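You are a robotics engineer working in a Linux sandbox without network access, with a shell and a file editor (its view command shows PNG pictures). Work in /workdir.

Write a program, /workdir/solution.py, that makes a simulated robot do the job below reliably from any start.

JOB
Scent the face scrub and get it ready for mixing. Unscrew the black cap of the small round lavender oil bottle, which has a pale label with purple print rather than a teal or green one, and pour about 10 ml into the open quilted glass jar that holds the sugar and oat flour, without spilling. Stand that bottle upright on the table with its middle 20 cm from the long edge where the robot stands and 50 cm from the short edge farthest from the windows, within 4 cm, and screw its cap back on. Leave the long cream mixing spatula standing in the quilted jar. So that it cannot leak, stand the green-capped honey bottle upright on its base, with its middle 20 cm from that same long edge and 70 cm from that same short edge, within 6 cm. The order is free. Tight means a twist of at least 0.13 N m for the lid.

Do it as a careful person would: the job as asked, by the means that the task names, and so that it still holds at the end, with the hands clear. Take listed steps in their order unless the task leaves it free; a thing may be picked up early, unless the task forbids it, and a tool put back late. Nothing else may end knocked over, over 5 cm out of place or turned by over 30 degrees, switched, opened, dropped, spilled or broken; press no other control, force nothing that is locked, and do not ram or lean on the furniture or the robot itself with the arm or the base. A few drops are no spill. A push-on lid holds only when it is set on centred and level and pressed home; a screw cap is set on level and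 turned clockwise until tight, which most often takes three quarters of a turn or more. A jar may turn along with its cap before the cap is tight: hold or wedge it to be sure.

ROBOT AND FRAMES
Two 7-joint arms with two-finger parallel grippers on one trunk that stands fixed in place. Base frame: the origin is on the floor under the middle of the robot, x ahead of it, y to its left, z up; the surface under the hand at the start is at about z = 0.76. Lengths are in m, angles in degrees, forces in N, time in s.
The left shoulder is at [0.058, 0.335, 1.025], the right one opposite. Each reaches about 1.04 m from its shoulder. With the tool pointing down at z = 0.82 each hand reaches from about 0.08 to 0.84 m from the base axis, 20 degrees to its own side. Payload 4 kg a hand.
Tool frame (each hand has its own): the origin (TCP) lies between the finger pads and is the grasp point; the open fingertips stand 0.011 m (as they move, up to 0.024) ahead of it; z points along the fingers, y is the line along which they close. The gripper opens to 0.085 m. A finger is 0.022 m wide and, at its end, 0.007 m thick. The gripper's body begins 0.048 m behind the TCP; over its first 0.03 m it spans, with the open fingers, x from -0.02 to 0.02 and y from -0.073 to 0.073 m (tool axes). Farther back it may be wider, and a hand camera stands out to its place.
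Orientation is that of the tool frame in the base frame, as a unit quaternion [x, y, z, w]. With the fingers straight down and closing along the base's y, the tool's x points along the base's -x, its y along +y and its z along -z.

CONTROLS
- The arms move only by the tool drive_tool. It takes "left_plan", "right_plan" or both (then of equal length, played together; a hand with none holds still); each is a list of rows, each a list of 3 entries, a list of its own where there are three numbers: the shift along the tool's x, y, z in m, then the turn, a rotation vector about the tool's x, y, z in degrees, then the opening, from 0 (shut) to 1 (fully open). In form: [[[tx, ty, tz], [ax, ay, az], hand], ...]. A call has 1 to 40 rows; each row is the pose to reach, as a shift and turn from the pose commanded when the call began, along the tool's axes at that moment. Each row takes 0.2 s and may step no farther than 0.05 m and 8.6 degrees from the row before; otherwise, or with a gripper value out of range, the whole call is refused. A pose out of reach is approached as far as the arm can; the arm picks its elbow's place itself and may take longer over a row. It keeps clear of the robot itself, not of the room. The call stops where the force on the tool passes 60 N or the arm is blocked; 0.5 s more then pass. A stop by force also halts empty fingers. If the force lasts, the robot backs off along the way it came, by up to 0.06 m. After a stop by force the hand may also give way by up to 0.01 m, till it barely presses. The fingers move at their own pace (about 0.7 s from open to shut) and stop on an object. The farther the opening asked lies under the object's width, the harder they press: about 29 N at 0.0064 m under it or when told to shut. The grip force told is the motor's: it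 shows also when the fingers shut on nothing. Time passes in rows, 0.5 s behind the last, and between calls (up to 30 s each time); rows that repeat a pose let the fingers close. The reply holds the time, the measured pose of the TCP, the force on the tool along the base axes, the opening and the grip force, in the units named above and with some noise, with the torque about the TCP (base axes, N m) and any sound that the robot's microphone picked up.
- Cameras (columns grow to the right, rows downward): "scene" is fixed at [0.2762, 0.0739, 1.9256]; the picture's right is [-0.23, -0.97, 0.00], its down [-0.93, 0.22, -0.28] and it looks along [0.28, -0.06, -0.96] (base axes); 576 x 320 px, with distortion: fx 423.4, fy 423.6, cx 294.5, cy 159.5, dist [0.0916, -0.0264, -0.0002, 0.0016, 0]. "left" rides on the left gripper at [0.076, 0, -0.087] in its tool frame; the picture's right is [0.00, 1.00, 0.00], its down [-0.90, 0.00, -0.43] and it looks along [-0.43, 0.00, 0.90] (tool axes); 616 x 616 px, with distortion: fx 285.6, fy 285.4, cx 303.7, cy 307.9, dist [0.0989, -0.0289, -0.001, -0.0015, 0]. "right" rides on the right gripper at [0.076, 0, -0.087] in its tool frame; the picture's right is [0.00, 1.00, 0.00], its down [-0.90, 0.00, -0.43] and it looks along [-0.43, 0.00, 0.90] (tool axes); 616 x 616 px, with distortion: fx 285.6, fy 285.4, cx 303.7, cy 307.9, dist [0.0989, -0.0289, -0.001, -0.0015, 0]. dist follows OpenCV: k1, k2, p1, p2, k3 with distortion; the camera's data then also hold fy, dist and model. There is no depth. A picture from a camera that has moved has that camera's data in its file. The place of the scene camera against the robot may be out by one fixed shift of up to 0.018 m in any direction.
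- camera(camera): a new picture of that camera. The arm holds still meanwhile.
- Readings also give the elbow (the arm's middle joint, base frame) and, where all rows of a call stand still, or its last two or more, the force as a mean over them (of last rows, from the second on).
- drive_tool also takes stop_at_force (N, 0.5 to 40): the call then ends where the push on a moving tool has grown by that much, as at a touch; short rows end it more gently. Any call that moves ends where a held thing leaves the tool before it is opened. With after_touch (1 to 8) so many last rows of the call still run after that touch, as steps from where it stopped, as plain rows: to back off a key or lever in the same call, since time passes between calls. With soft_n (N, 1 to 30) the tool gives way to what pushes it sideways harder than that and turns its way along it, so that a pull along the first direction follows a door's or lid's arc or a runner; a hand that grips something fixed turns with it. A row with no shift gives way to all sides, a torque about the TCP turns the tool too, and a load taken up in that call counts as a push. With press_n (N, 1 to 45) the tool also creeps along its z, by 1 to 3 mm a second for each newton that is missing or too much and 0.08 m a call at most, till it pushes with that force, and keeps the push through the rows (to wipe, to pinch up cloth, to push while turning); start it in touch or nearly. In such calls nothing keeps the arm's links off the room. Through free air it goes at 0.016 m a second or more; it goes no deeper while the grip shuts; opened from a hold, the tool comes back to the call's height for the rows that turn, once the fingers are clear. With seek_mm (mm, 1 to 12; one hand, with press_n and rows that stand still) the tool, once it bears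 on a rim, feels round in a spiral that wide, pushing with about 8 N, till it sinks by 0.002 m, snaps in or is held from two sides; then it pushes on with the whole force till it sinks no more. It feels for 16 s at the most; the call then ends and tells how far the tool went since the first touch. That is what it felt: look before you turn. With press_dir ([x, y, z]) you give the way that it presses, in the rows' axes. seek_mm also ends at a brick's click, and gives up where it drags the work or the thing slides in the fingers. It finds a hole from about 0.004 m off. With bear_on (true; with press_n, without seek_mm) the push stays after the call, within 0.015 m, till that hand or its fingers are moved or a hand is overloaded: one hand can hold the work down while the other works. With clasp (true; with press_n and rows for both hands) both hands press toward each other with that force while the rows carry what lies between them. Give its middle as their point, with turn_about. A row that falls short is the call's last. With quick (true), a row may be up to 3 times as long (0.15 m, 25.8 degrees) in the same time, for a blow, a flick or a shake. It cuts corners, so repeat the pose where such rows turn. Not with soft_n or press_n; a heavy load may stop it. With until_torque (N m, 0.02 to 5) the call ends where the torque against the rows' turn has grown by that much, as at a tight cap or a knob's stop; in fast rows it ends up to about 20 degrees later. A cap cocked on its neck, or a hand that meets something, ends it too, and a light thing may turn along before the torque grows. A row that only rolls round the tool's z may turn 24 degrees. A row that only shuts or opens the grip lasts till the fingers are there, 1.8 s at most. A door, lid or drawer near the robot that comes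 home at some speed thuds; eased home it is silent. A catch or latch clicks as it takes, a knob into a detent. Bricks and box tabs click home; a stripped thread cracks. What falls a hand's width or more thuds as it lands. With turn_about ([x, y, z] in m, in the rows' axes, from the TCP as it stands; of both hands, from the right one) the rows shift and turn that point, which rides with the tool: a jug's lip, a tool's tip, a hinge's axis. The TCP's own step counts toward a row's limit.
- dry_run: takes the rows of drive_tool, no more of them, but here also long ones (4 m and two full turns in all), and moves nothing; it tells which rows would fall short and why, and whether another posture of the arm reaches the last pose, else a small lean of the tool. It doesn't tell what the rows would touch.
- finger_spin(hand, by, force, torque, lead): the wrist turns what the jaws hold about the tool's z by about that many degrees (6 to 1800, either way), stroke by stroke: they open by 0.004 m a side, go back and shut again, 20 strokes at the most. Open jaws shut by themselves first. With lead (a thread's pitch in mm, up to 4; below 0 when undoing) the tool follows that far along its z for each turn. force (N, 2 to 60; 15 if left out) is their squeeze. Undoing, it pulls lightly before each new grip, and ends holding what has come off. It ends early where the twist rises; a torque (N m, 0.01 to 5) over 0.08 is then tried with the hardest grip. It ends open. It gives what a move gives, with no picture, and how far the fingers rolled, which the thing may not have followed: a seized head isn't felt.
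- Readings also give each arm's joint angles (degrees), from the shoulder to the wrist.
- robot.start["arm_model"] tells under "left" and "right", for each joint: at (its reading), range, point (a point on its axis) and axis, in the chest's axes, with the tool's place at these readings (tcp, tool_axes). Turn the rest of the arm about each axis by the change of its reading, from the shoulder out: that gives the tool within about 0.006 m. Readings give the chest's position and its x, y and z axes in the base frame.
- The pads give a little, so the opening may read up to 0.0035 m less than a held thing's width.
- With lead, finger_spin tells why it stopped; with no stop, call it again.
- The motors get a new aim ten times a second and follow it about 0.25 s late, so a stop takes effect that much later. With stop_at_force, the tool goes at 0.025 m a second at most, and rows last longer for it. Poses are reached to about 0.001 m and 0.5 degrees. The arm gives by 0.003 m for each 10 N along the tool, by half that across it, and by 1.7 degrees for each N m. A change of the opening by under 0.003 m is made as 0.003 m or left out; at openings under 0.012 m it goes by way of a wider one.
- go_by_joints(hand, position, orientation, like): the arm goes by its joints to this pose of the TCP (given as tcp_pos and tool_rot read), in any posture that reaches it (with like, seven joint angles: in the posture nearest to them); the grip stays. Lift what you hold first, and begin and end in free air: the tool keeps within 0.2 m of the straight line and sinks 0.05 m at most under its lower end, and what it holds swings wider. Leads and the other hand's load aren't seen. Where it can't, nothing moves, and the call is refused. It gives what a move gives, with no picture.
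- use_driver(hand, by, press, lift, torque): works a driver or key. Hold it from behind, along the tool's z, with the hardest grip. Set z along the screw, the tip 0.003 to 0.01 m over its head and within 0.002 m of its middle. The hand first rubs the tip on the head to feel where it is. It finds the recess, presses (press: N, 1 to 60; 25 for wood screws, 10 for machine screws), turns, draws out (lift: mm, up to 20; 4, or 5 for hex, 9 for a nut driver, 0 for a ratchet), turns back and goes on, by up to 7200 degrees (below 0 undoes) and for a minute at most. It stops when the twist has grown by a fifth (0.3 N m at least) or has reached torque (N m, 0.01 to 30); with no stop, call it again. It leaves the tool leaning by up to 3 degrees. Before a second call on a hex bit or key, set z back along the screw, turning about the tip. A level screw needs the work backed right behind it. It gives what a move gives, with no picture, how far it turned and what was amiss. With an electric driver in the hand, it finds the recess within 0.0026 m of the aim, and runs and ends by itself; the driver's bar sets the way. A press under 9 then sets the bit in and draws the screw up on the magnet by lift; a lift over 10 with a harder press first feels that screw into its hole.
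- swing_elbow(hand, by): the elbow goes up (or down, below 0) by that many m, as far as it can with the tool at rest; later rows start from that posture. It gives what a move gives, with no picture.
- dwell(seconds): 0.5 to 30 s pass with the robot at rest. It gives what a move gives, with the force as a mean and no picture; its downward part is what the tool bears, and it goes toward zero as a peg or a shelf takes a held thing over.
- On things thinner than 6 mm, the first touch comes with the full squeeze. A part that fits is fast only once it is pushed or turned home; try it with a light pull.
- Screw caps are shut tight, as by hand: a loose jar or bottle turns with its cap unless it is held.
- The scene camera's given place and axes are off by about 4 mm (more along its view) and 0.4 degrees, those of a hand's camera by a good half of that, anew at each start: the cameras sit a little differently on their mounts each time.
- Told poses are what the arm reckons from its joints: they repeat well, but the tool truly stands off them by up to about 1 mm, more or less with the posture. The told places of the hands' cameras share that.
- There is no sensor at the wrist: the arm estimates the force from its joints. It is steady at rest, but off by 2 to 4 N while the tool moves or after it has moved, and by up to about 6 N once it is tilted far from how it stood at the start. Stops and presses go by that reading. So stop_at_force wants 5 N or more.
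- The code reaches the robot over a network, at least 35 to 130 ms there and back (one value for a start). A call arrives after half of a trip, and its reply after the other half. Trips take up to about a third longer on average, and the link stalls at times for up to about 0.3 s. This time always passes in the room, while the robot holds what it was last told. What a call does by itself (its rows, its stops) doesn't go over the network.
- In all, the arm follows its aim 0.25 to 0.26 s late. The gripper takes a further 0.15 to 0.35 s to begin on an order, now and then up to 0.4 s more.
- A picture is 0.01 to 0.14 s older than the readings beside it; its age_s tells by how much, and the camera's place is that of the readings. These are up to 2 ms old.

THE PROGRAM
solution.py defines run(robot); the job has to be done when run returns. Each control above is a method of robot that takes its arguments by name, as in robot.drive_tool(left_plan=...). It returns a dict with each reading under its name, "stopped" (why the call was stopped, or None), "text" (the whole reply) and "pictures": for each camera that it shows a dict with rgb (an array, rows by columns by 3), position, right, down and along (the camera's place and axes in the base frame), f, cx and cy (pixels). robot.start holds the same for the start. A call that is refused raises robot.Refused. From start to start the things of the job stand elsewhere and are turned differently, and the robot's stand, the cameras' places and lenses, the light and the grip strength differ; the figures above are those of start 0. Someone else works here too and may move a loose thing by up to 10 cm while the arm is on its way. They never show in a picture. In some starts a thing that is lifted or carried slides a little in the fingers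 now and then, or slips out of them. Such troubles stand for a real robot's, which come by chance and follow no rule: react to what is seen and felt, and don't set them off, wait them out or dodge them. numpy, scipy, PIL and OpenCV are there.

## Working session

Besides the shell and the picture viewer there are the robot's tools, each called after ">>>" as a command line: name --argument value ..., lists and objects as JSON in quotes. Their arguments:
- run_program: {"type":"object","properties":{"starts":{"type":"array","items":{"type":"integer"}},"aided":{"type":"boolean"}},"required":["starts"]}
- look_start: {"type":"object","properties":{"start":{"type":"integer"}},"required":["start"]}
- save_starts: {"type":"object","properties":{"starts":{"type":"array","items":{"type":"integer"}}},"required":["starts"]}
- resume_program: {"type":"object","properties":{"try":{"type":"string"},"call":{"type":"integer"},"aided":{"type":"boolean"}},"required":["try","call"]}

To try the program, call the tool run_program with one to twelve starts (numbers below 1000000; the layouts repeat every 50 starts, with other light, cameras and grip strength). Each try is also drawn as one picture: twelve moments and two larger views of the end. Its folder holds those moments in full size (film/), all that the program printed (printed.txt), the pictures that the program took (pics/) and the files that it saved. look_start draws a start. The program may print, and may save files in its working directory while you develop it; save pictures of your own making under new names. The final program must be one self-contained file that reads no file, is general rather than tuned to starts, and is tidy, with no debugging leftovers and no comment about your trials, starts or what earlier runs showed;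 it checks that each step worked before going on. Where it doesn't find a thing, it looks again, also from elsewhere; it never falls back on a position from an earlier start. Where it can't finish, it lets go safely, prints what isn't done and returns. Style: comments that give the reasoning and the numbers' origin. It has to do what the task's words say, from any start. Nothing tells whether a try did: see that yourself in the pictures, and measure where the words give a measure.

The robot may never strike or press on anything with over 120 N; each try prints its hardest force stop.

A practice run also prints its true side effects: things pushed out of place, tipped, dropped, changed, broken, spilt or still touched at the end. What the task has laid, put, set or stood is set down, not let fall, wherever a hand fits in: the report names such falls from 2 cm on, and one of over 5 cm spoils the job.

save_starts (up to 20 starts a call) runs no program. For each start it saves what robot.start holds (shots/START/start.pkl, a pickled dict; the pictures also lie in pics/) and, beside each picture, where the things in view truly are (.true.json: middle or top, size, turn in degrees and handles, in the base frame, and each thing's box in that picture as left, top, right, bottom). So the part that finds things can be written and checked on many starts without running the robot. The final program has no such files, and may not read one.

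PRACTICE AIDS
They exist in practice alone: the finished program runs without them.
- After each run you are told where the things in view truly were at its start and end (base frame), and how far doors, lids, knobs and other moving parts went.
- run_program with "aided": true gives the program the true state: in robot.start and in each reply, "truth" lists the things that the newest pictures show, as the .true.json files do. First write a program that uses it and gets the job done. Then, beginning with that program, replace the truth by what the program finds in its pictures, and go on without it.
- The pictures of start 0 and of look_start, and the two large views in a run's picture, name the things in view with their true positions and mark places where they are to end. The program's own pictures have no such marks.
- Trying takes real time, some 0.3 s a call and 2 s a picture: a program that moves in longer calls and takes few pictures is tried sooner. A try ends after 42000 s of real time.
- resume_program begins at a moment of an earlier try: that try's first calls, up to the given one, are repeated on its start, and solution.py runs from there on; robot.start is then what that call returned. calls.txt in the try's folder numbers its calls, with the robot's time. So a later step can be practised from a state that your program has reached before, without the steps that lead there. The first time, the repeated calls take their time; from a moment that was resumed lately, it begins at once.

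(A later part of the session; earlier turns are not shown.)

>>> run_program --starts '[40,41,42,43,44,45,46,47,48,49]' --aided false

```text
start 40: the program ran to its end; ended at 395 s after 156 calls; force stops 0; side effects: none; picture: runs/030_start40/film.png
truly, at the start (base frame, m): lavender oil bottle middle [0.735, 0.315, 0.8], turned -80.0 degrees; quilted glass jar middle [0.711, -0.049, 0.811], turned -90.0 degrees; mixing spatula middle [0.525, -0.283, 0.762], turned -8.0 degrees; honey bottle middle [0.716, 0.041, 0.788], turned -66.0 degrees; vanilla cap middle [0.66, 0.245, 0.858], turned -78.0 degrees; lid middle [0.7, 0.385, 0.834], turned -105.0 degrees; vanilla extract bottle middle [0.66, 0.245, 0.811], turned -78.0 degrees; lid middle [0.735, 0.315, 0.834], turned -80.0 degrees; gift jar lid middle [0.655, 0.5, 0.811], turned -90.0 degrees; tea tree oil bottle middle [0.7, 0.385, 0.8], turned -105.0 degrees; small gift jar middle [0.655, 0.5, 0.788], turned -90.0 degrees; lid middle [0.615, 0.625, 0.834], turned -70.0 degrees; metal screw band middle [0.685, 0.148, 0.768], turned -60.0 degrees; flat metal lid middle [0.685, 0.148, 0.761], turned -76.0 degrees
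truly, at the end (base frame, m): lavender oil bottle middle [0.504, 0.202, 0.8], turned -97.0 degrees; quilted glass jar middle [0.711, -0.049, 0.811], turned -90.0 degrees; white table top [0.7, 0.0, 0.76], turned -90.0 degrees; mixing spatula middle [0.702, -0.044, 0.855], turned -22.0 degrees; honey bottle middle [0.504, 0.003, 0.849], turned 2.0 degrees; lid middle [0.504, 0.202, 0.835], turned 173.0 degrees; gift jar lid middle [0.655, 0.5, 0.811], turned -90.0 degrees; vanilla cap middle [0.66, 0.245, 0.858], turned -78.0 degrees; lid middle [0.7, 0.385, 0.834], turned -105.0 degrees; lid middle [0.615, 0.625, 0.834], turned -70.0 degrees; small gift jar middle [0.655, 0.5, 0.788], turned -90.0 degrees; tea tree oil bottle middle [0.7, 0.385, 0.8], turned -105.0 degrees; eucalyptus oil bottle middle [0.615, 0.625, 0.8], turned -70.0 degrees; kitchen scale tare button middle [0.589, -0.63, 0.779], slid to -0.0 (shut 0.0, open 0.002); vanilla extract bottle middle [0.66, 0.245, 0.811], turned -78.0 degrees; small measuring spoon middle [0.691, -0.399, 0.765], turned -2.0 degrees
truly, parts that move: honey flip lid turns from 0 (shut) to 165 (open) degrees: 0 at the start, 0 to 0 on the way, -0 at the end; kitchen scale tare button slides from 0 (shut) to 2 (open) mm: -0 at the start, -0 to -0 on the way, -0 at the end

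start 41: the program ran to its end; ended at 336 s after 141 calls; force stops 0; side effects: none; picture: runs/030_start41/film.png
truly, at the start (base frame, m): lavender oil bottle middle [0.735, 0.315, 0.8], turned -80.0 degrees; quilted glass jar middle [0.937, -0.051, 0.811], turned 150.0 degrees; white table top [0.7, 0.0, 0.76], turned -90.0 degrees; mixing spatula middle [0.574, -0.191, 0.762], turned 86.0 degrees; honey bottle middle [0.716, 0.041, 0.788], turned -66.0 degrees
truly, at the end (base frame, m): lavender oil bottle middle [0.502, 0.191, 0.8], turned -96.0 degrees; quilted glass jar middle [0.937, -0.051, 0.811], turned 150.0 degrees; white table top [0.7, 0.0, 0.76], turned -90.0 degrees; mixing spatula middle [0.943, -0.049, 0.856], turned 164.0 degrees; honey bottle middle [0.507, 0.003, 0.849], turned 2.0 degrees; lid middle [0.502, 0.191, 0.835], turned 172.0 degrees; gift jar lid middle [0.655, 0.5, 0.811], turned -90.0 degrees; vanilla cap middle [0.66, 0.245, 0.858], turned -78.0 degrees; lid middle [0.7, 0.385, 0.834], turned -105.0 degrees; lid middle [0.615, 0.625, 0.834], turned -70.0 degrees; small gift jar middle [0.655, 0.5, 0.788], turned -90.0 degrees; tea tree oil bottle middle [0.7, 0.385, 0.8], turned -105.0 degrees; eucalyptus oil bottle middle [0.615, 0.625, 0.8], turned -70.0 degrees; kitchen scale tare button middle [0.589, -0.63, 0.779], slid to -0.0 (shut 0.0, open 0.002); vanilla extract bottle middle [0.66, 0.245, 0.811], turned -78.0 degrees; small measuring spoon middle [0.691, -0.399, 0.765], turned -2.0 degrees
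truly, parts that move: honey flip lid turns from 0 (shut) to 165 (open) degrees: 0 at the start, 0 to 0 on the way, -0 at the end; kitchen scale tare button slides from 0 (shut) to 2 (open) mm: -0 at the start, -0 to -0 on the way, -0 at the end

start 42: the program ran to its end; ended at 405 s after 158 calls; force stops 0; side effects: none; picture: runs/030_start42/film.png
truly, at the start (base frame, m): lavender oil bottle middle [0.735, 0.315, 0.8], turned -80.0 degrees; quilted glass jar middle [0.877, -0.063, 0.811], turned -173.0 degrees; white table top [0.7, 0.0, 0.76], turned -90.0 degrees; mixing spatula middle [0.495, -0.224, 0.762], turned 52.0 degrees; honey bottle middle [0.716, 0.041, 0.788], turned -66.0 degrees; vanilla cap middle [0.66, 0.245, 0.858], turned -78.0 degrees; large measuring spoon middle [0.715, -0.142, 0.769], turned 20.0 degrees; vanilla extract bottle middle [0.66, 0.245, 0.811], turned -78.0 degrees
truly, at the end (base frame, m): lavender oil bottle middle [0.501, 0.201, 0.8], turned -95.0 degrees; quilted glass jar middle [0.877, -0.063, 0.811], turned -173.0 degrees; white table top [0.7, 0.0, 0.76], turned -90.0 degrees; honey bottle middle [0.501, 0.002, 0.849], turned 3.0 degrees; lid middle [0.501, 0.201, 0.835], turned 172.0 degrees; gift jar lid middle [0.655, 0.5, 0.811], turned -90.0 degrees; vanilla cap middle [0.66, 0.245, 0.858], turned -78.0 degrees; lid middle [0.7, 0.385, 0.834], turned -105.0 degrees; lid middle [0.615, 0.625, 0.834], turned -70.0 degrees; small gift jar middle [0.655, 0.5, 0.788], turned -90.0 degrees; tea tree oil bottle middle [0.7, 0.385, 0.8], turned -105.0 degrees; eucalyptus oil bottle middle [0.615, 0.625, 0.8], turned -70.0 degrees; kitchen scale tare button middle [0.589,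 -0.63, 0.779], slid to -0.0 (shut 0.0, open 0.002); vanilla extract bottle middle [0.66, 0.245, 0.811], turned -78.0 degrees; small measuring spoon middle [0.691, -0.399, 0.765], turned -2.0 degrees; kitchen scale middle [0.675, -0.575, 0.769], turned -90.0 degrees
truly, parts that move: honey flip lid turns from 0 (shut) to 165 (open) degrees: 0 at the start, 0 to 0 on the way, -0 at the end; kitchen scale tare button slides from 0 (shut) to 2 (open) mm: -0 at the start, -0 to -0 on the way, -0 at the end
Trying to stand the spatula in the jar: the spatula slipped out of the fingers.

start 43: the program ran to its end; ended at 365 s after 136 calls; force stops 0; side effects: none; picture: runs/030_start43/film.png
truly, at the start (base frame, m): lavender oil bottle middle [0.785, 0.315, 0.8], turned -80.0 degrees; quilted glass jar middle [0.927, 0.036, 0.811], turned 55.0 degrees; mixing spatula middle [0.547, -0.218, 0.762], turned -2.0 degrees; honey bottle middle [0.766, 0.041, 0.788], turned -66.0 degrees
truly, at the end (base frame, m): lavender oil bottle middle [0.549, 0.199, 0.8], turned -97.0 degrees; quilted glass jar middle [0.927, 0.036, 0.811], turned 55.0 degrees; white table top [0.75, 0.0, 0.76], turned -90.0 degrees; mixing spatula middle [0.928, 0.035, 0.856], turned 82.0 degrees; honey bottle middle [0.548, 0.002, 0.849], turned 0.0 degrees; lid middle [0.549, 0.199, 0.835], turned 173.0 degrees; gift jar lid middle [0.705, 0.5, 0.811], turned -90.0 degrees; lid middle [0.665, 0.625, 0.834], turned -70.0 degrees; vanilla cap middle [0.71, 0.245, 0.858], turned -78.0 degrees; lid middle [0.75, 0.385, 0.834], turned -105.0 degrees; small gift jar middle [0.705, 0.5, 0.788], turned -90.0 degrees; kitchen scale tare button middle [0.639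, -0.63, 0.779], slid to -0.0 (shut 0.0, open 0.002); eucalyptus oil bottle middle [0.665, 0.625, 0.8], turned -70.0 degrees
truly, parts that move: honey flip lid turns from 0 (shut) to 165 (open) degrees: 0 at the start, 0 to 0 on the way, -0 at the end; kitchen scale tare button slides from 0 (shut) to 2 (open) mm: -0 at the start, -0 to -0 on the way, -0 at the end

start 44: the program ran to its end; ended at 331 s after 138 calls; force stops 0; side effects: none; picture: runs/030_start44/film.png
truly, at the start (base frame, m): lavender oil bottle middle [0.735, 0.265, 0.8], turned -80.0 degrees; quilted glass jar middle [0.891, 0.023, 0.811], turned -92.0 degrees; mixing spatula middle [0.523, -0.301, 0.762], turned -100.0 degrees; honey bottle middle [0.716, -0.009, 0.788], turned -66.0 degrees; lid middle [0.615, 0.575, 0.834], turned -70.0 degrees
truly, at the end (base frame, m): lavender oil bottle middle [0.5, 0.149, 0.8], turned -97.0 degrees; quilted glass jar middle [0.891, 0.023, 0.811], turned -92.0 degrees; white table top [0.7, -0.05, 0.76], turned -90.0 degrees; mixing spatula middle [0.893, 0.021, 0.855], turned 50.0 degrees; honey bottle middle [0.498, -0.047, 0.849], turned -2.0 degrees; gift jar lid middle [0.655, 0.45, 0.811], turned -90.0 degrees; lid middle [0.5, 0.149, 0.835], turned 172.0 degrees; lid middle [0.7, 0.335, 0.834], turned -105.0 degrees; small gift jar middle [0.655, 0.45, 0.788], turned -90.0 degrees; vanilla cap middle [0.66, 0.195, 0.858], turned -78.0 degrees; honey flip lid middle [0.498, -0.048, 0.947], turned to -0.0 degrees (shut 0.0, open 165.0); honey cap middle [0.498, -0.047, 0.934], turned -2.0 degrees; tea tree oil bottle middle [0.7, 0.335, 0.8], turned -105.0 degrees; small measuring spoon middle [0.691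, -0.449, 0.765], turned -2.0 degrees; gift jar lid middle [0.73, 0.565, 0.811], turned -50.0 degrees; vanilla extract bottle middle [0.66, 0.195, 0.811], turned -78.0 degrees
truly, parts that move: honey flip lid turns from 0 (shut) to 165 (open) degrees: 0 at the start, 0 to 0 on the way, -0 at the end

start 45: the program ran to its end; ended at 482 s after 206 calls; force stops 0; side effects: none; picture: runs/030_start45/film.png
truly, at the start (base frame, m): lavender oil bottle middle [0.685, 0.365, 0.8], turned -80.0 degrees; quilted glass jar middle [0.835, 0.102, 0.811], turned 146.0 degrees; mixing spatula middle [0.445, -0.197, 0.762], turned -69.0 degrees; honey bottle middle [0.666, 0.091, 0.788], turned -66.0 degrees; vanilla cap middle [0.61, 0.295, 0.858], turned -78.0 degrees
truly, at the end (base frame, m): lavender oil bottle middle [0.447, 0.251, 0.8], turned -99.0 degrees; quilted glass jar middle [0.835, 0.102, 0.811], turned 146.0 degrees; white table top [0.65, 0.05, 0.76], turned -90.0 degrees; mixing spatula middle [0.824, 0.1, 0.857], turned 8.0 degrees; honey bottle middle [0.444, 0.062, 0.849], turned 10.0 degrees; lid middle [0.447, 0.251, 0.835], turned 172.0 degrees; vanilla cap middle [0.61, 0.295, 0.858], turned -78.0 degrees; lid middle [0.65, 0.435, 0.834], turned -105.0 degrees; gift jar lid middle [0.605, 0.55, 0.811], turned -90.0 degrees; vanilla extract bottle middle [0.61, 0.295, 0.811], turned -78.0 degrees; kitchen scale tare button middle [0.539, -0.58, 0.779], slid to -0.0 (shut 0.0, open 0.002); tea tree oil bottle middle [0.65, 0.435, 0.8], turned -105.0 degrees; small gift jar middle [0.605, 0.55, 0.788], turned -90.0 degrees; honey flip lid middle [0.444, 0.061, 0.947], turned to -0.0 degrees (shut 0.0,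 open 165.0); honey cap middle [0.444, 0.062, 0.934], turned 10.0 degrees; kitchen scale middle [0.625, -0.525, 0.769], turned -90.0 degrees
truly, parts that move: kitchen scale tare button slides from 0 (shut) to 2 (open) mm: -0 at the start, -0 to -0 on the way, -0 at the end; honey flip lid turns from 0 (shut) to 165 (open) degrees: 0 at the start, 0 to 0 on the way, -0 at the end
Trying to stand the spatula in the jar: the spatula slipped out of the fingers.
Trying to stand the spatula in the jar: the spatula slipped out of the fingers.
Trying to stand the spatula in the jar: the spatula slipped out of the fingers.
Trying to stand the spatula in the jar: the spatula slipped out of the fingers.

start 46: the program ran to its end; ended at 349 s after 136 calls; force stops 0; side effects: none; picture: runs/030_start46/film.png
truly, at the start (base frame, m): lavender oil bottle middle [0.785, 0.265, 0.8], turned -80.0 degrees; quilted glass jar middle [0.894, -0.188, 0.811], turned 33.0 degrees; mixing spatula middle [0.507, -0.36, 0.762], turned 67.0 degrees; honey bottle middle [0.766, -0.009, 0.788], turned -66.0 degrees
truly, at the end (base frame, m): lavender oil bottle middle [0.549, 0.15, 0.8], turned -96.0 degrees; quilted glass jar middle [0.894, -0.188, 0.811], turned 33.0 degrees; white table top [0.75, -0.05, 0.76], turned -90.0 degrees; mixing spatula middle [0.889, -0.189, 0.856], turned 6.0 degrees; honey bottle middle [0.551, -0.048, 0.849], turned -5.0 degrees; lid middle [0.665, 0.575, 0.834], turned -70.0 degrees; lid middle [0.549, 0.15, 0.835], turned 175.0 degrees; gift jar lid middle [0.705, 0.45, 0.811], turned -90.0 degrees; eucalyptus oil bottle middle [0.665, 0.575, 0.8], turned -70.0 degrees; honey flip lid middle [0.551, -0.049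, 0.947], turned to -0.0 degrees (shut 0.0, open 165.0); honey cap middle [0.551, -0.048, 0.934], turned -5.0 degrees; small gift jar middle [0.705, 0.45, 0.788], turned -90.0 degrees; lid middle [0.75, 0.335, 0.834], turned -105.0 degrees; vanilla cap middle [0.71, 0.195, 0.858], turned -78.0 degrees
truly, parts that move: honey flip lid turns from 0 (shut) to 165 (open) degrees: 0 at the start, 0 to 0 on the way, -0 at the end; kitchen scale tare button slides from 0 (shut) to 2 (open) mm: -0 at the start, -0 to -0 on the way, -0 at the end

start 47: the program ran to its end; ended at 380 s after 140 calls; force stops 0; side effects: none; picture: runs/030_start47/film.png
truly, at the start (base frame, m): lavender oil bottle middle [0.685, 0.315, 0.8], turned -80.0 degrees; quilted glass jar middle [0.848, -0.143, 0.811], turned -137.0 degrees; mixing spatula middle [0.423, -0.251, 0.762], turned 153.0 degrees; honey bottle middle [0.666, 0.041, 0.788], turned -66.0 degrees; large measuring spoon middle [0.665, -0.142, 0.769], turned 20.0 degrees; lid middle [0.565, 0.625, 0.834], turned -70.0 degrees; medium measuring spoon middle [0.659, -0.35, 0.766], turned 7.0 degrees
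truly, at the end (base frame, m): lavender oil bottle middle [0.449, 0.196, 0.8], turned -97.0 degrees; quilted glass jar middle [0.848, -0.143, 0.811], turned -137.0 degrees; white table top [0.65, 0.0, 0.76], turned -90.0 degrees; honey bottle middle [0.45, 0.008, 0.849], turned 5.0 degrees; lid middle [0.449, 0.196, 0.835], turned 171.0 degrees; gift jar lid middle [0.605, 0.5, 0.811], turned -90.0 degrees; lid middle [0.65, 0.385, 0.834], turned -105.0 degrees; vanilla cap middle [0.61, 0.245, 0.858], turned -78.0 degrees; lid middle [0.565, 0.625, 0.834], turned -70.0 degrees; small gift jar middle [0.605, 0.5, 0.788], turned -90.0 degrees; tea tree oil bottle middle [0.65, 0.385, 0.8], turned -105.0 degrees; vanilla extract bottle middle [0.61, 0.245, 0.811], turned -78.0 degrees; eucalyptus oil bottle middle [0.565, 0.625, 0.8], turned -70.0 degrees; kitchen scale tare button middle [0.539, -0.63, 0.779], slid to -0.0 (shut 0.0, open 0.002); small measuring spoon middle [0.641, -0.399, 0.765], turned -2.0 degrees; kitchen scale middle [0.625, -0.575, 0.769], turned -90.0 degrees
truly, parts that move: honey flip lid turns from 0 (shut) to 165 (open) degrees: 0 at the start, 0 to 0 on the way, -0 at the end; kitchen scale tare button slides from 0 (shut) to 2 (open) mm: -0 at the start, -0 to -0 on the way, -0 at the end

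start 48: the program ran to its end; ended at 384 s after 144 calls; force stops 0; side effects: none; picture: runs/030_start48/film.png
truly, at the start (base frame, m): lavender oil bottle middle [0.735, 0.365, 0.8], turned -80.0 degrees; quilted glass jar middle [0.921, 0.096, 0.811], turned 75.0 degrees; white table top [0.7, 0.05, 0.76], turned -90.0 degrees; mixing spatula middle [0.714, -0.198, 0.762], turned 9.0 degrees; honey bottle middle [0.716, 0.091, 0.788], turned -66.0 degrees; vanilla cap middle [0.66, 0.295, 0.858], turned -78.0 degrees; lid middle [0.7, 0.435, 0.834], turned -105.0 degrees; gift jar lid middle [0.655, 0.55, 0.811], turned -90.0 degrees; vanilla extract bottle middle [0.66, 0.295, 0.811], turned -78.0 degrees; lid middle [0.735, 0.365, 0.834], turned -80.0 degrees; tea tree oil bottle middle [0.7, 0.435, 0.8], turned -105.0 degrees; small gift jar middle [0.655, 0.55, 0.788], turned -90.0 degrees; lid middle [0.615, 0.675, 0.834], turned -70.0 degrees; eucalyptus oil bottle middle [0.615, 0.675, 0.8], turned -70.0 degrees
truly, at the end (base frame, m): lavender oil bottle middle [0.503, 0.247, 0.8], turned -105.0 degrees; quilted glass jar middle [0.921, 0.096, 0.811], turned 75.0 degrees; white table top [0.7, 0.05, 0.76], turned -90.0 degrees; mixing spatula middle [0.922, 0.094, 0.856], turned 99.0 degrees; honey bottle middle [0.503, 0.049, 0.849], turned 6.0 degrees; lid middle [0.503, 0.247, 0.835], turned 165.0 degrees; vanilla cap middle [0.66, 0.295, 0.858], turned -78.0 degrees; lid middle [0.7, 0.435, 0.834], turned -105.0 degrees; gift jar lid middle [0.655, 0.55, 0.811], turned -90.0 degrees; kitchen scale tare button middle [0.589, -0.58, 0.779], slid to -0.0 (shut 0.0, open 0.002); vanilla extract bottle middle [0.66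, 0.295, 0.811], turned -78.0 degrees; honey flip lid middle [0.503, 0.048, 0.947], turned to -0.0 degrees (shut 0.0, open 165.0); honey cap middle [0.503, 0.049, 0.934], turned 6.0 degrees; lid middle [0.615, 0.675, 0.834], turned -70.0 degrees; tea tree oil bottle middle [0.7, 0.435, 0.8], turned -105.0 degrees; small gift jar middle [0.655, 0.55, 0.788], turned -90.0 degrees
truly, parts that move: honey flip lid turns from 0 (shut) to 165 (open) degrees: 0 at the start, 0 to 0 on the way, -0 at the end; kitchen scale tare button slides from 0 (shut) to 2 (open) mm: -0 at the start, -0 to -0 on the way, -0 at the end

start 49: the program ran to its end; ended at 366 s after 135 calls; force stops 0; side effects: none; picture: runs/030_start49/film.png
truly, at the start (base frame, m): lavender oil bottle middle [0.785, 0.365, 0.8], turned -80.0 degrees; quilted glass jar middle [0.916, 0.158, 0.811], turned 176.0 degrees; white table top [0.75, 0.05, 0.76], turned -90.0 degrees; mixing spatula middle [0.592, -0.291, 0.762], turned 84.0 degrees; honey bottle middle [0.766, 0.091, 0.788], turned -66.0 degrees; vanilla cap middle [0.71, 0.295, 0.858], turned -78.0 degrees; vanilla extract bottle middle [0.71, 0.295, 0.811], turned -78.0 degrees; lid middle [0.75, 0.435, 0.834], turned -105.0 degrees
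truly, at the end (base frame, m): lavender oil bottle middle [0.551, 0.247, 0.8], turned -98.0 degrees; quilted glass jar middle [0.916, 0.158, 0.811], turned 176.0 degrees; white table top [0.75, 0.05, 0.76], turned -90.0 degrees; mixing spatula middle [0.922, 0.159, 0.856], turned -158.0 degrees; honey bottle middle [0.549, 0.059, 0.849], turned 3.0 degrees; lid middle [0.551, 0.247, 0.835], turned 171.0 degrees; vanilla cap middle [0.71, 0.295, 0.858], turned -78.0 degrees; honey flip lid middle [0.549, 0.058, 0.947], turned to -0.0 degrees (shut 0.0, open 165.0); honey cap middle [0.549, 0.059, 0.934], turned 3.0 degrees; lid middle [0.75, 0.435, 0.834], turned -105.0 degrees; kitchen scale tare button middle [0.639, -0.58, 0.779], slid to -0.0 (shut 0.0, open 0.002); gift jar lid middle [0.705, 0.55, 0.811], turned -90.0 degrees; vanilla extract bottle middle [0.71, 0.295, 0.811], turned -78.0 degrees; lid middle [0.665, 0.675, 0.834], turned -70.0 degrees; small gift jar middle [0.705, 0.55, 0.788], turned -90.0 degrees
truly, parts that move: kitchen scale tare button slides from 0 (shut) to 2 (open) mm: -0 at the start, -0 to -0 on the way, -0 at the end; honey flip lid turns from 0 (shut) to 165 (open) degrees: 0 at the start, 0 to 0 on the way, -0 at the end
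```

View /workdir/runs/030_start42/film.png

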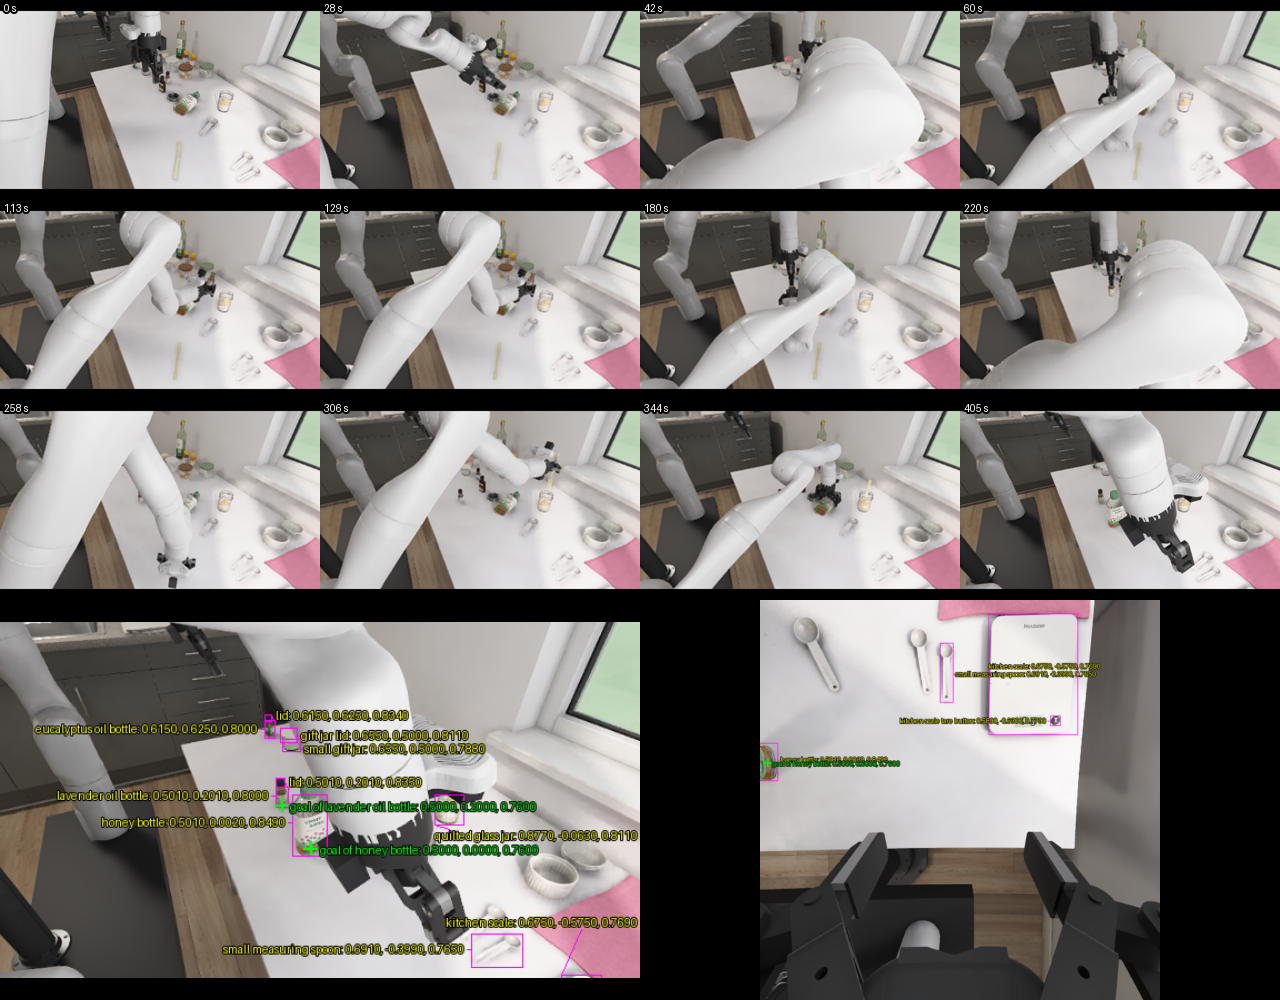

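View /workdir/runs/030_start47/film.png

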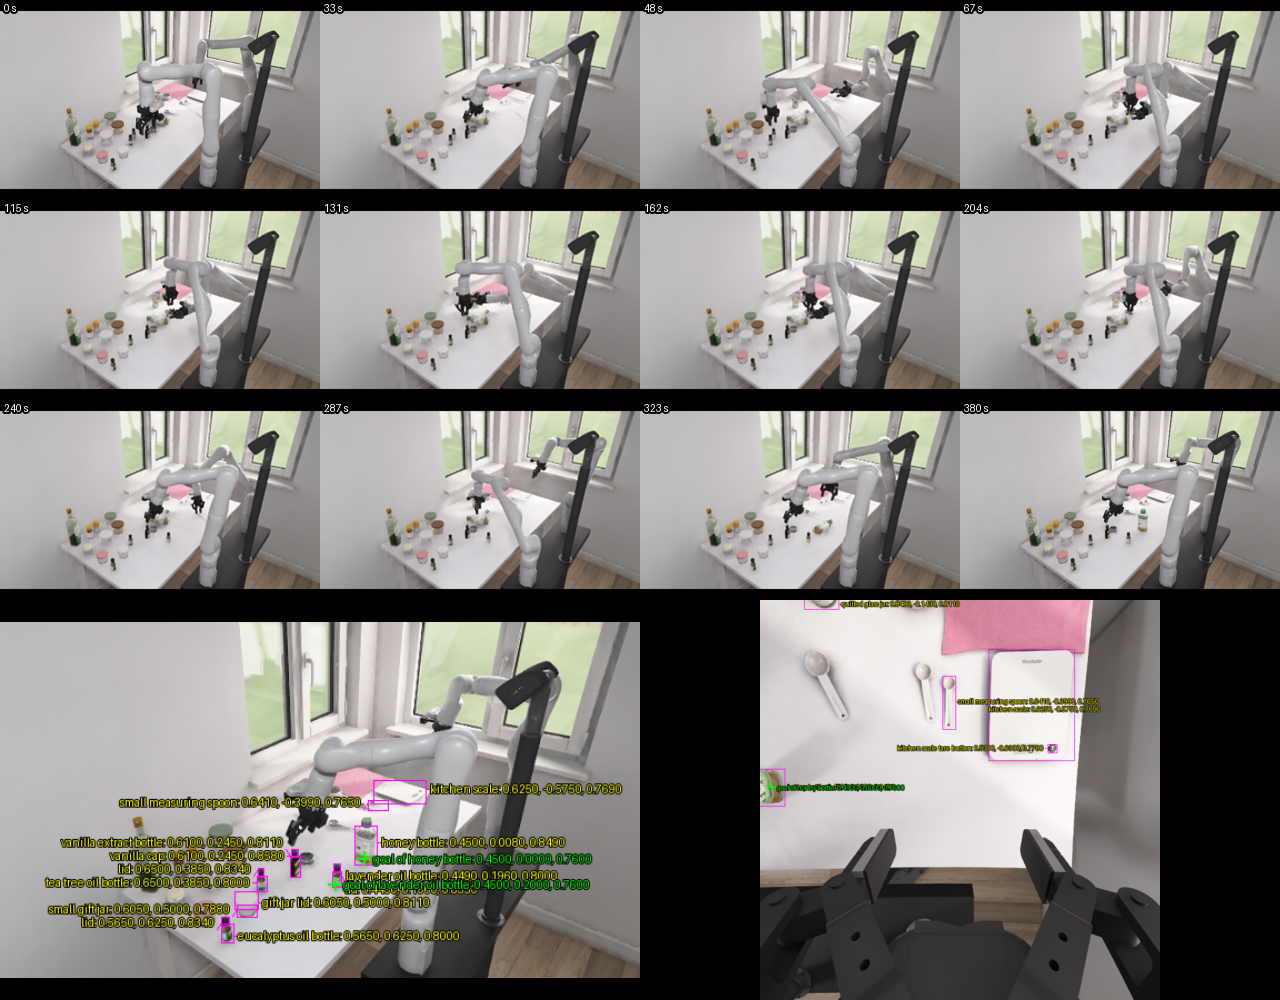

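View /workdir/runs/030_start45/film.png

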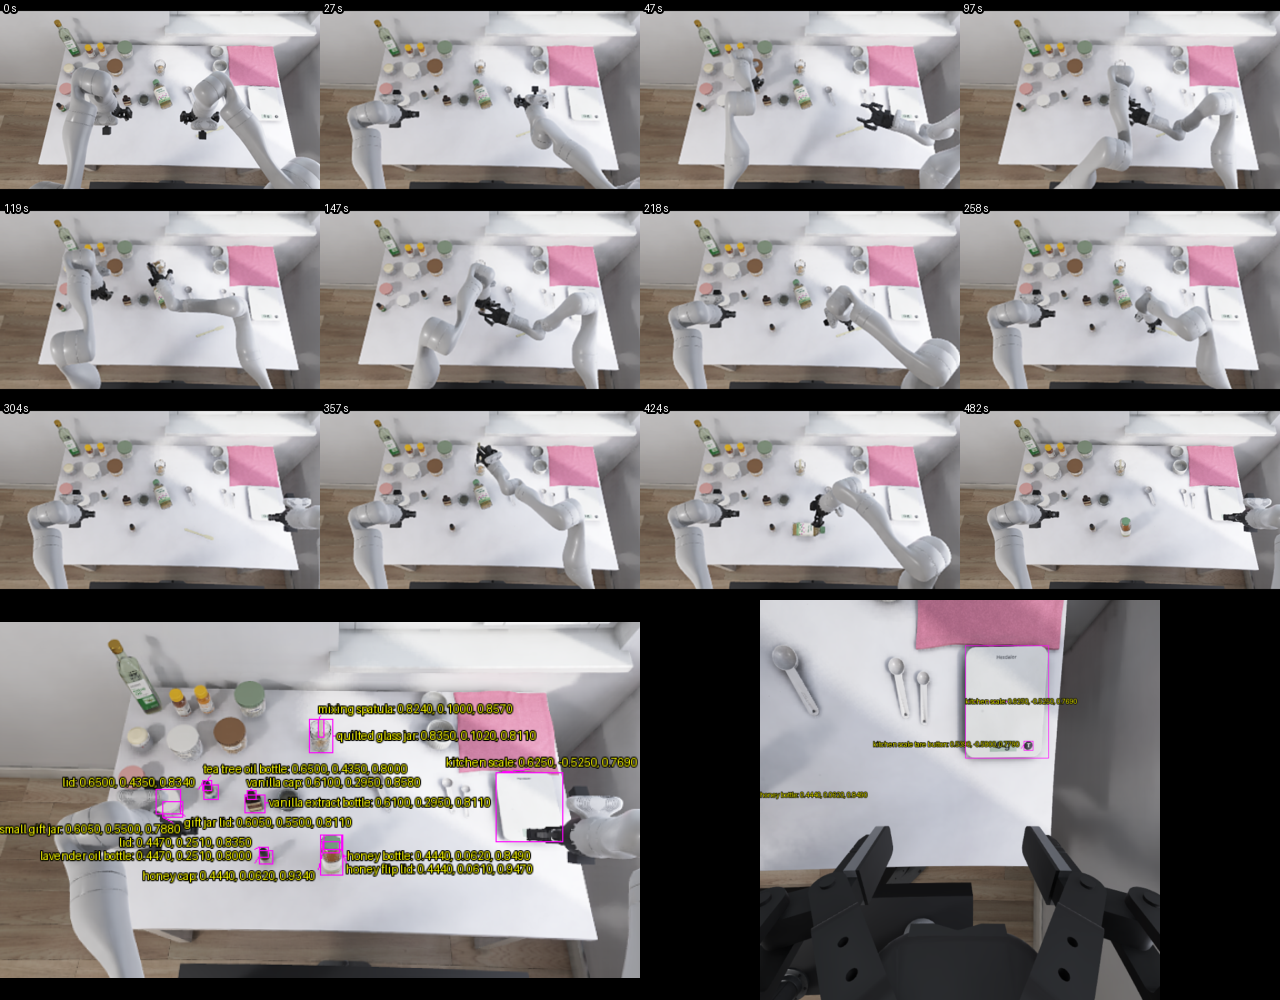

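```bash
cd /workdir/runs/030_start45; ls; cat printed.txt; wc calls.txt; cut -c1-200 calls.txt | sed -n '75,175p'
```

```text
calls.txt
film
film.png
pics
printed.txt
solution.py
Trying to stand the spatula in the jar: the spatula slipped out of the fingers.
Trying to stand the spatula in the jar: the spatula slipped out of the fingers.
Trying to stand the spatula in the jar: the spatula slipped out of the fingers.
Trying to stand the spatula in the jar: the spatula slipped out of the fingers.
 206  824 4398 calls.txt
75 219.6 s camera
76 220.6 s drive_tool
77 223.9 s drive_tool
78 226.1 s drive_tool
79 226.8 s drive_tool
80 226.9 s camera
81 228.3 s drive_tool
82 230.6 s drive_tool
83 232.6 s drive_tool
84 233.4 s drive_tool
85 234.7 s drive_tool
86 237.3 s drive_tool
87 237.3 s camera
88 239.9 s drive_tool
89 243.2 s drive_tool
90 243.3 s camera
91 247.0 s drive_tool
92 250.6 s drive_tool
93 250.7 s camera
94 252.4 s drive_tool
95 255.7 s drive_tool
96 258.1 s drive_tool
97 258.9 s drive_tool
98 259.0 s camera
99 260.3 s drive_tool
100 261.7 s drive_tool
101 262.5 s drive_tool
102 263.8 s drive_tool
103 266.6 s drive_tool
104 266.7 s camera
105 269.1 s drive_tool
106 272.2 s drive_tool
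107 272.3 s camera
108 276.0 s drive_tool
109 279.7 s drive_tool
110 279.7 s camera
111 281.5 s drive_tool
112 284.7 s drive_tool
113 287.1 s drive_tool
114 287.9 s drive_tool
115 287.9 s camera
116 289.1 s drive_tool
117 290.4 s drive_tool
118 291.1 s drive_tool
119 292.5 s drive_tool
120 295.1 s drive_tool
121 295.1 s camera
122 297.5 s drive_tool
123 300.7 s drive_tool
124 300.7 s camera
125 304.5 s drive_tool
126 308.1 s drive_tool
127 308.2 s camera
128 310.0 s drive_tool
129 313.2 s drive_tool
130 315.6 s drive_tool
131 316.4 s drive_tool
132 316.4 s camera
133 317.8 s drive_tool
134 319.1 s drive_tool
135 319.8 s drive_tool
136 321.0 s drive_tool
137 323.6 s drive_tool
138 323.6 s camera
139 326.2 s drive_tool
140 330.1 s drive_tool
141 330.2 s camera
142 334.6 s drive_tool
143 338.3 s drive_tool
144 338.4 s camera
145 340.1 s drive_tool
146 343.3 s drive_tool
147 345.9 s drive_tool
148 346.6 s drive_tool
149 346.7 s camera
150 348.1 s drive_tool
151 349.8 s drive_tool
152 351.5 s drive_tool
153 355.0 s drive_tool
154 357.3 s drive_tool
155 361.1 s drive_tool
156 361.1 s camera
157 361.2 s camera
158 361.3 s camera
159 361.8 s camera
160 365.5 s drive_tool
161 365.6 s camera
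162 372.3 s drive_tool
163 373.5 s drive_tool
164 375.9 s drive_tool
165 375.9 s camera
166 379.7 s drive_tool
167 383.6 s drive_tool
168 387.4 s drive_tool
169 387.5 s camera
170 389.3 s drive_tool
171 393.1 s drive_tool
172 393.2 s camera
173 394.9 s drive_tool
174 395.8 s drive_tool
175 400.4 s drive_tool
```

```bash
cd /workdir/runs; ls 030_start42/pics | grep png | tail -8; ls 030_start47/pics | grep png | tail -14; ls 030_start45/pics | grep png | tr '\n' ' '; cat ../src/z_dev.py; cat ../src/build.sh
```

```text
149_right.png
153_right.png
161_right.png
165_right.png
168_right.png
179_right.png
182_left.png
185_right.png
112_left.png
113_right.png
114_left.png
115_left.png
117_left.png
122_right.png
127_left.png
130_left.png
138_left.png
144_right.png
147_right.png
158_right.png
164_left.png
167_right.png
000_left.png 000_right.png 000_scene.png 003_right.png 005_right.png 008_left.png 010_left.png 018_left.png 022_left.png 031_right.png 043_right.png 046_right.png 050_right.png 051_right.png 053_right.png 054_right.png 062_right.png 063_right.png 087_left.png 094_right.png 099_right.png 107_right.png 111_left.png 114_right.png 120_right.png 126_right.png 130_left.png 133_right.png 139_right.png 145_right.png 148_left.png 152_right.png 157_right.png 164_right.png 167_left.png 171_right.png 176_right.png 184_left.png 185_right.png 186_left.png 187_left.png 189_left.png 193_right.png 198_left.png 201_left.png 209_left.png 215_right.png 218_right.png 229_right.png 234_left.png 238_right.png 

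# ======================= development wrapper (never part of the final program)
import pickle, sys, time, traceback
TRUTH = {}
LOG = open('log.txt', 'w', buffering=1)
def log(*a): _print(*a, file=LOG)
_print = print
def print(*a, **k):
    log(*a); _print(*a, **k)
class DevRobot:
    def __init__(self, robot):
        self._r, self.start, self.Refused, self.n, self.k, self.last = robot, robot.start, robot.Refused, 0, 0, dict(robot.start)
        self._truth(robot.start)
        pickle.dump({**robot.start, 'pictures': {c: {k: v for k, v in p.items() if k != 'rgb'} for c, p in robot.start['pictures'].items()}}, open('start.pk', 'wb'))
    def _truth(self, reply):
        t = reply.get('truth', [])
        if isinstance(t, dict): t = t.get('things', t)
        for x in t:
            name = x['name']
            if name == 'lid':
                name = 'lid%d' % round(x['centre'][1] * 20)
            TRUTH[name] = x
    def __getattr__(self, name):
        def call(**kw):
            f = sys._getframe(1); st = []
            while f and f.f_code.co_name not in ('run', '_run'):
                if f.f_code.co_name not in ('drive', 'look', '<listcomp>', '<genexpr>', '<lambda>'): st.append(f.f_code.co_name)
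                f = f.f_back
            reply = getattr(self._r, name)(**kw); self.n += 1
            self._truth(reply)
            if name == 'camera':
                self.k += 1; c = kw['camera']; pic = dict(reply['pictures'][c])
                pic['rgb'] = cv2.imencode('.png', np.ascontiguousarray(pic['rgb']))[1]
                tag = '%03d_%s_%s' % (self.k, st[0] if st else 'x', c[0])
                pickle.dump({'pic': pic, 'camera': c, 'stack': st, 'truth': reply.get('truth'), 'all': dict(TRUTH), 'call': self.n,
                             'read': {k: v for k, v in self.last.items() if k not in ('pictures', 'text', 'truth')}}, open(tag + '.pkl', 'wb'))
                mine = [(x['name'][:8], x['centre'], x['yaw'], x['tilt']) for x in reply.get('truth') or [] if 'centre' in x and x['name'][:5] in ('laven', 'mixin', 'quilt', 'lid') + (('honey',) if x['name'] == 'honey bottle' else ()) and (x['name'] != 'lid' or x['centre'][2] > 0.84)]
                log('#%d pic %s' % (self.n, tag), ' '.join('%s%s y%d t%d' % (m[0][:3], m[1], m[2], m[3]) for m in mine).replace(', ', ','))
            else:
                self.last.update(reply)
                h = kw.get('hand') or ('left' if 'left_plan' in kw else 'right')
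                extra = [l for l in reply['text'].split('\n') if not l.startswith(('left_', 'right_', 'chest', 'clock', 'left joints', 'right joints'))]
                log('#%d t%.0f %s %s %s p%s w%.4f F%s q%s %s' % (self.n, reply['clock'], name[:5], h[0], '<'.join(st[:4]), np.round(reply[h + '_tcp_pos'], 4).tolist(), reply[h + '_gripper_width'],
                      reply[h + '_ft_force'], np.round(reply[h + '_joint angles']).astype(int).tolist(), ' | '.join(extra)[:260]))
            return reply
        return call
NAMES = {'oil': 'lavender oil bottle', 'jar': 'quilted glass jar', 'spatula': 'mixing spatula', 'honey': 'honey bottle'}
MID = {'oil': 0.04, 'jar': 0.0505, 'spatula': 0, 'honey': 0}
def _mm(v): return np.round(np.asarray(v) * 1000).astype(int).tolist()
def _wrap(name, show):
    f = globals()[name]
    def g(*a, **k):
        t = time.process_time(); r = f(*a, **k); log('   ', name.upper(), show(r, *a), '%.1fs' % (time.process_time() - t)); return r
    globals()[name] = g
def _find(r, name, views, *a):
    t = TRUTH.get(NAMES[name])
    return '%s n%d ' % (name, len(views)) + ('NONE' if r is None else '%s up%d' % (r.place.round(3).tolist(), stands(r)) + (' err%s' % _mm(r.carry([MID[name], 0, 0]) - t['centre']) if t else ''))
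def _fit(r, view, looks, tool, hold):
    name = 'spatula' if looks is pinched_looks else 'oil'; t = TRUTH.get(NAMES[name])
    return looks.__name__ + (' NONE' if r is None else ' %s a%s' % (_mm(r.place), turn_vector(r.axes).round(1).tolist()) + (' err%s t%d' % (_mm(((tool * r.inverse()).carry([MID[name], 0, 0]) - t['centre']) @ tool.axes), t['tilt']) if t else ''))
_wrap('find', _find); _wrap('fit_in_hand', _fit)
_wrap('find_corner', lambda r, *a: r and (r.place.round(3).tolist(), round(azimuth_of(r.axes[:, 0]), 1)))
_wrap('is_there', lambda r, n, *a: (n, bool(r))); _wrap('shows_spatula_in', lambda r, *a: r)
_wrap('oil_level', lambda r, *a: r and (round(r * 1000, 1), round(oil_below(r), 1)))
if 'Handler' in globals():
    _check = Handler.check_hold
    def check_hold(self, plan):
        if 'truth' in self.robot.start:
            self.robot.camera(camera=plan.arm.name); t = TRUTH.get(NAMES[plan.name]); P = plan.arm.pose * plan.hold.inverse()
            if t: log('    HELD', plan.name, _mm((t['centre'] - P.carry([MID[plan.name], 0, 0])) @ plan.arm.pose.axes), 'tilt', t['tilt'], 'nominal', round(np.degrees(np.arccos(P.axes[2, 0]))), 'w%.4f' % plan.arm.width)
        _check(self, plan)
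    Handler.check_hold = check_hold
_run = run
def run(robot):
    try:
        _run(DevRobot(robot))
    except Exception:
        e = sys.exc_info()[1]; print(repr(e), '<'.join(f.name + ':' + str(f.lineno) for f in traceback.extract_tb(e.__traceback__)[::-1]))

#!/bin/sh
cd /workdir/src; cat a_head.py b_see.py c_move.py d_job.py z_dev.py > ../solution.py
```

```bash
cd /workdir; python - <<'E'
from PIL import Image, ImageDraw
def sheet(paths, out, cols, size):
    rows=(len(paths)+cols-1)//cols
    im=Image.new('RGB',(cols*size,rows*size))
    for i,p in enumerate(paths):
        t=Image.open(p).convert('RGB').resize((size,size)); ImageDraw.Draw(t).text((4,4),p[9:],fill=(255,0,0))
        im.paste(t,((i%cols)*size,(i//cols)*size))
    im.save(out)
sheet(['runs/030_start42/pics/182_left.png','runs/030_start42/pics/185_right.png','runs/030_start47/pics/164_left.png','runs/030_start47/pics/167_right.png'],'v_end.png',2,616)
sheet(['runs/030_start45/pics/%s.png'%n for n in '094_right 099_right 107_right 114_right 120_right 126_right 133_right 139_right 145_right 152_right 157_right 164_right 171_right 176_right 185_right'.split()],'v_45.png',3,400)
E
```

```text
(no output)
```

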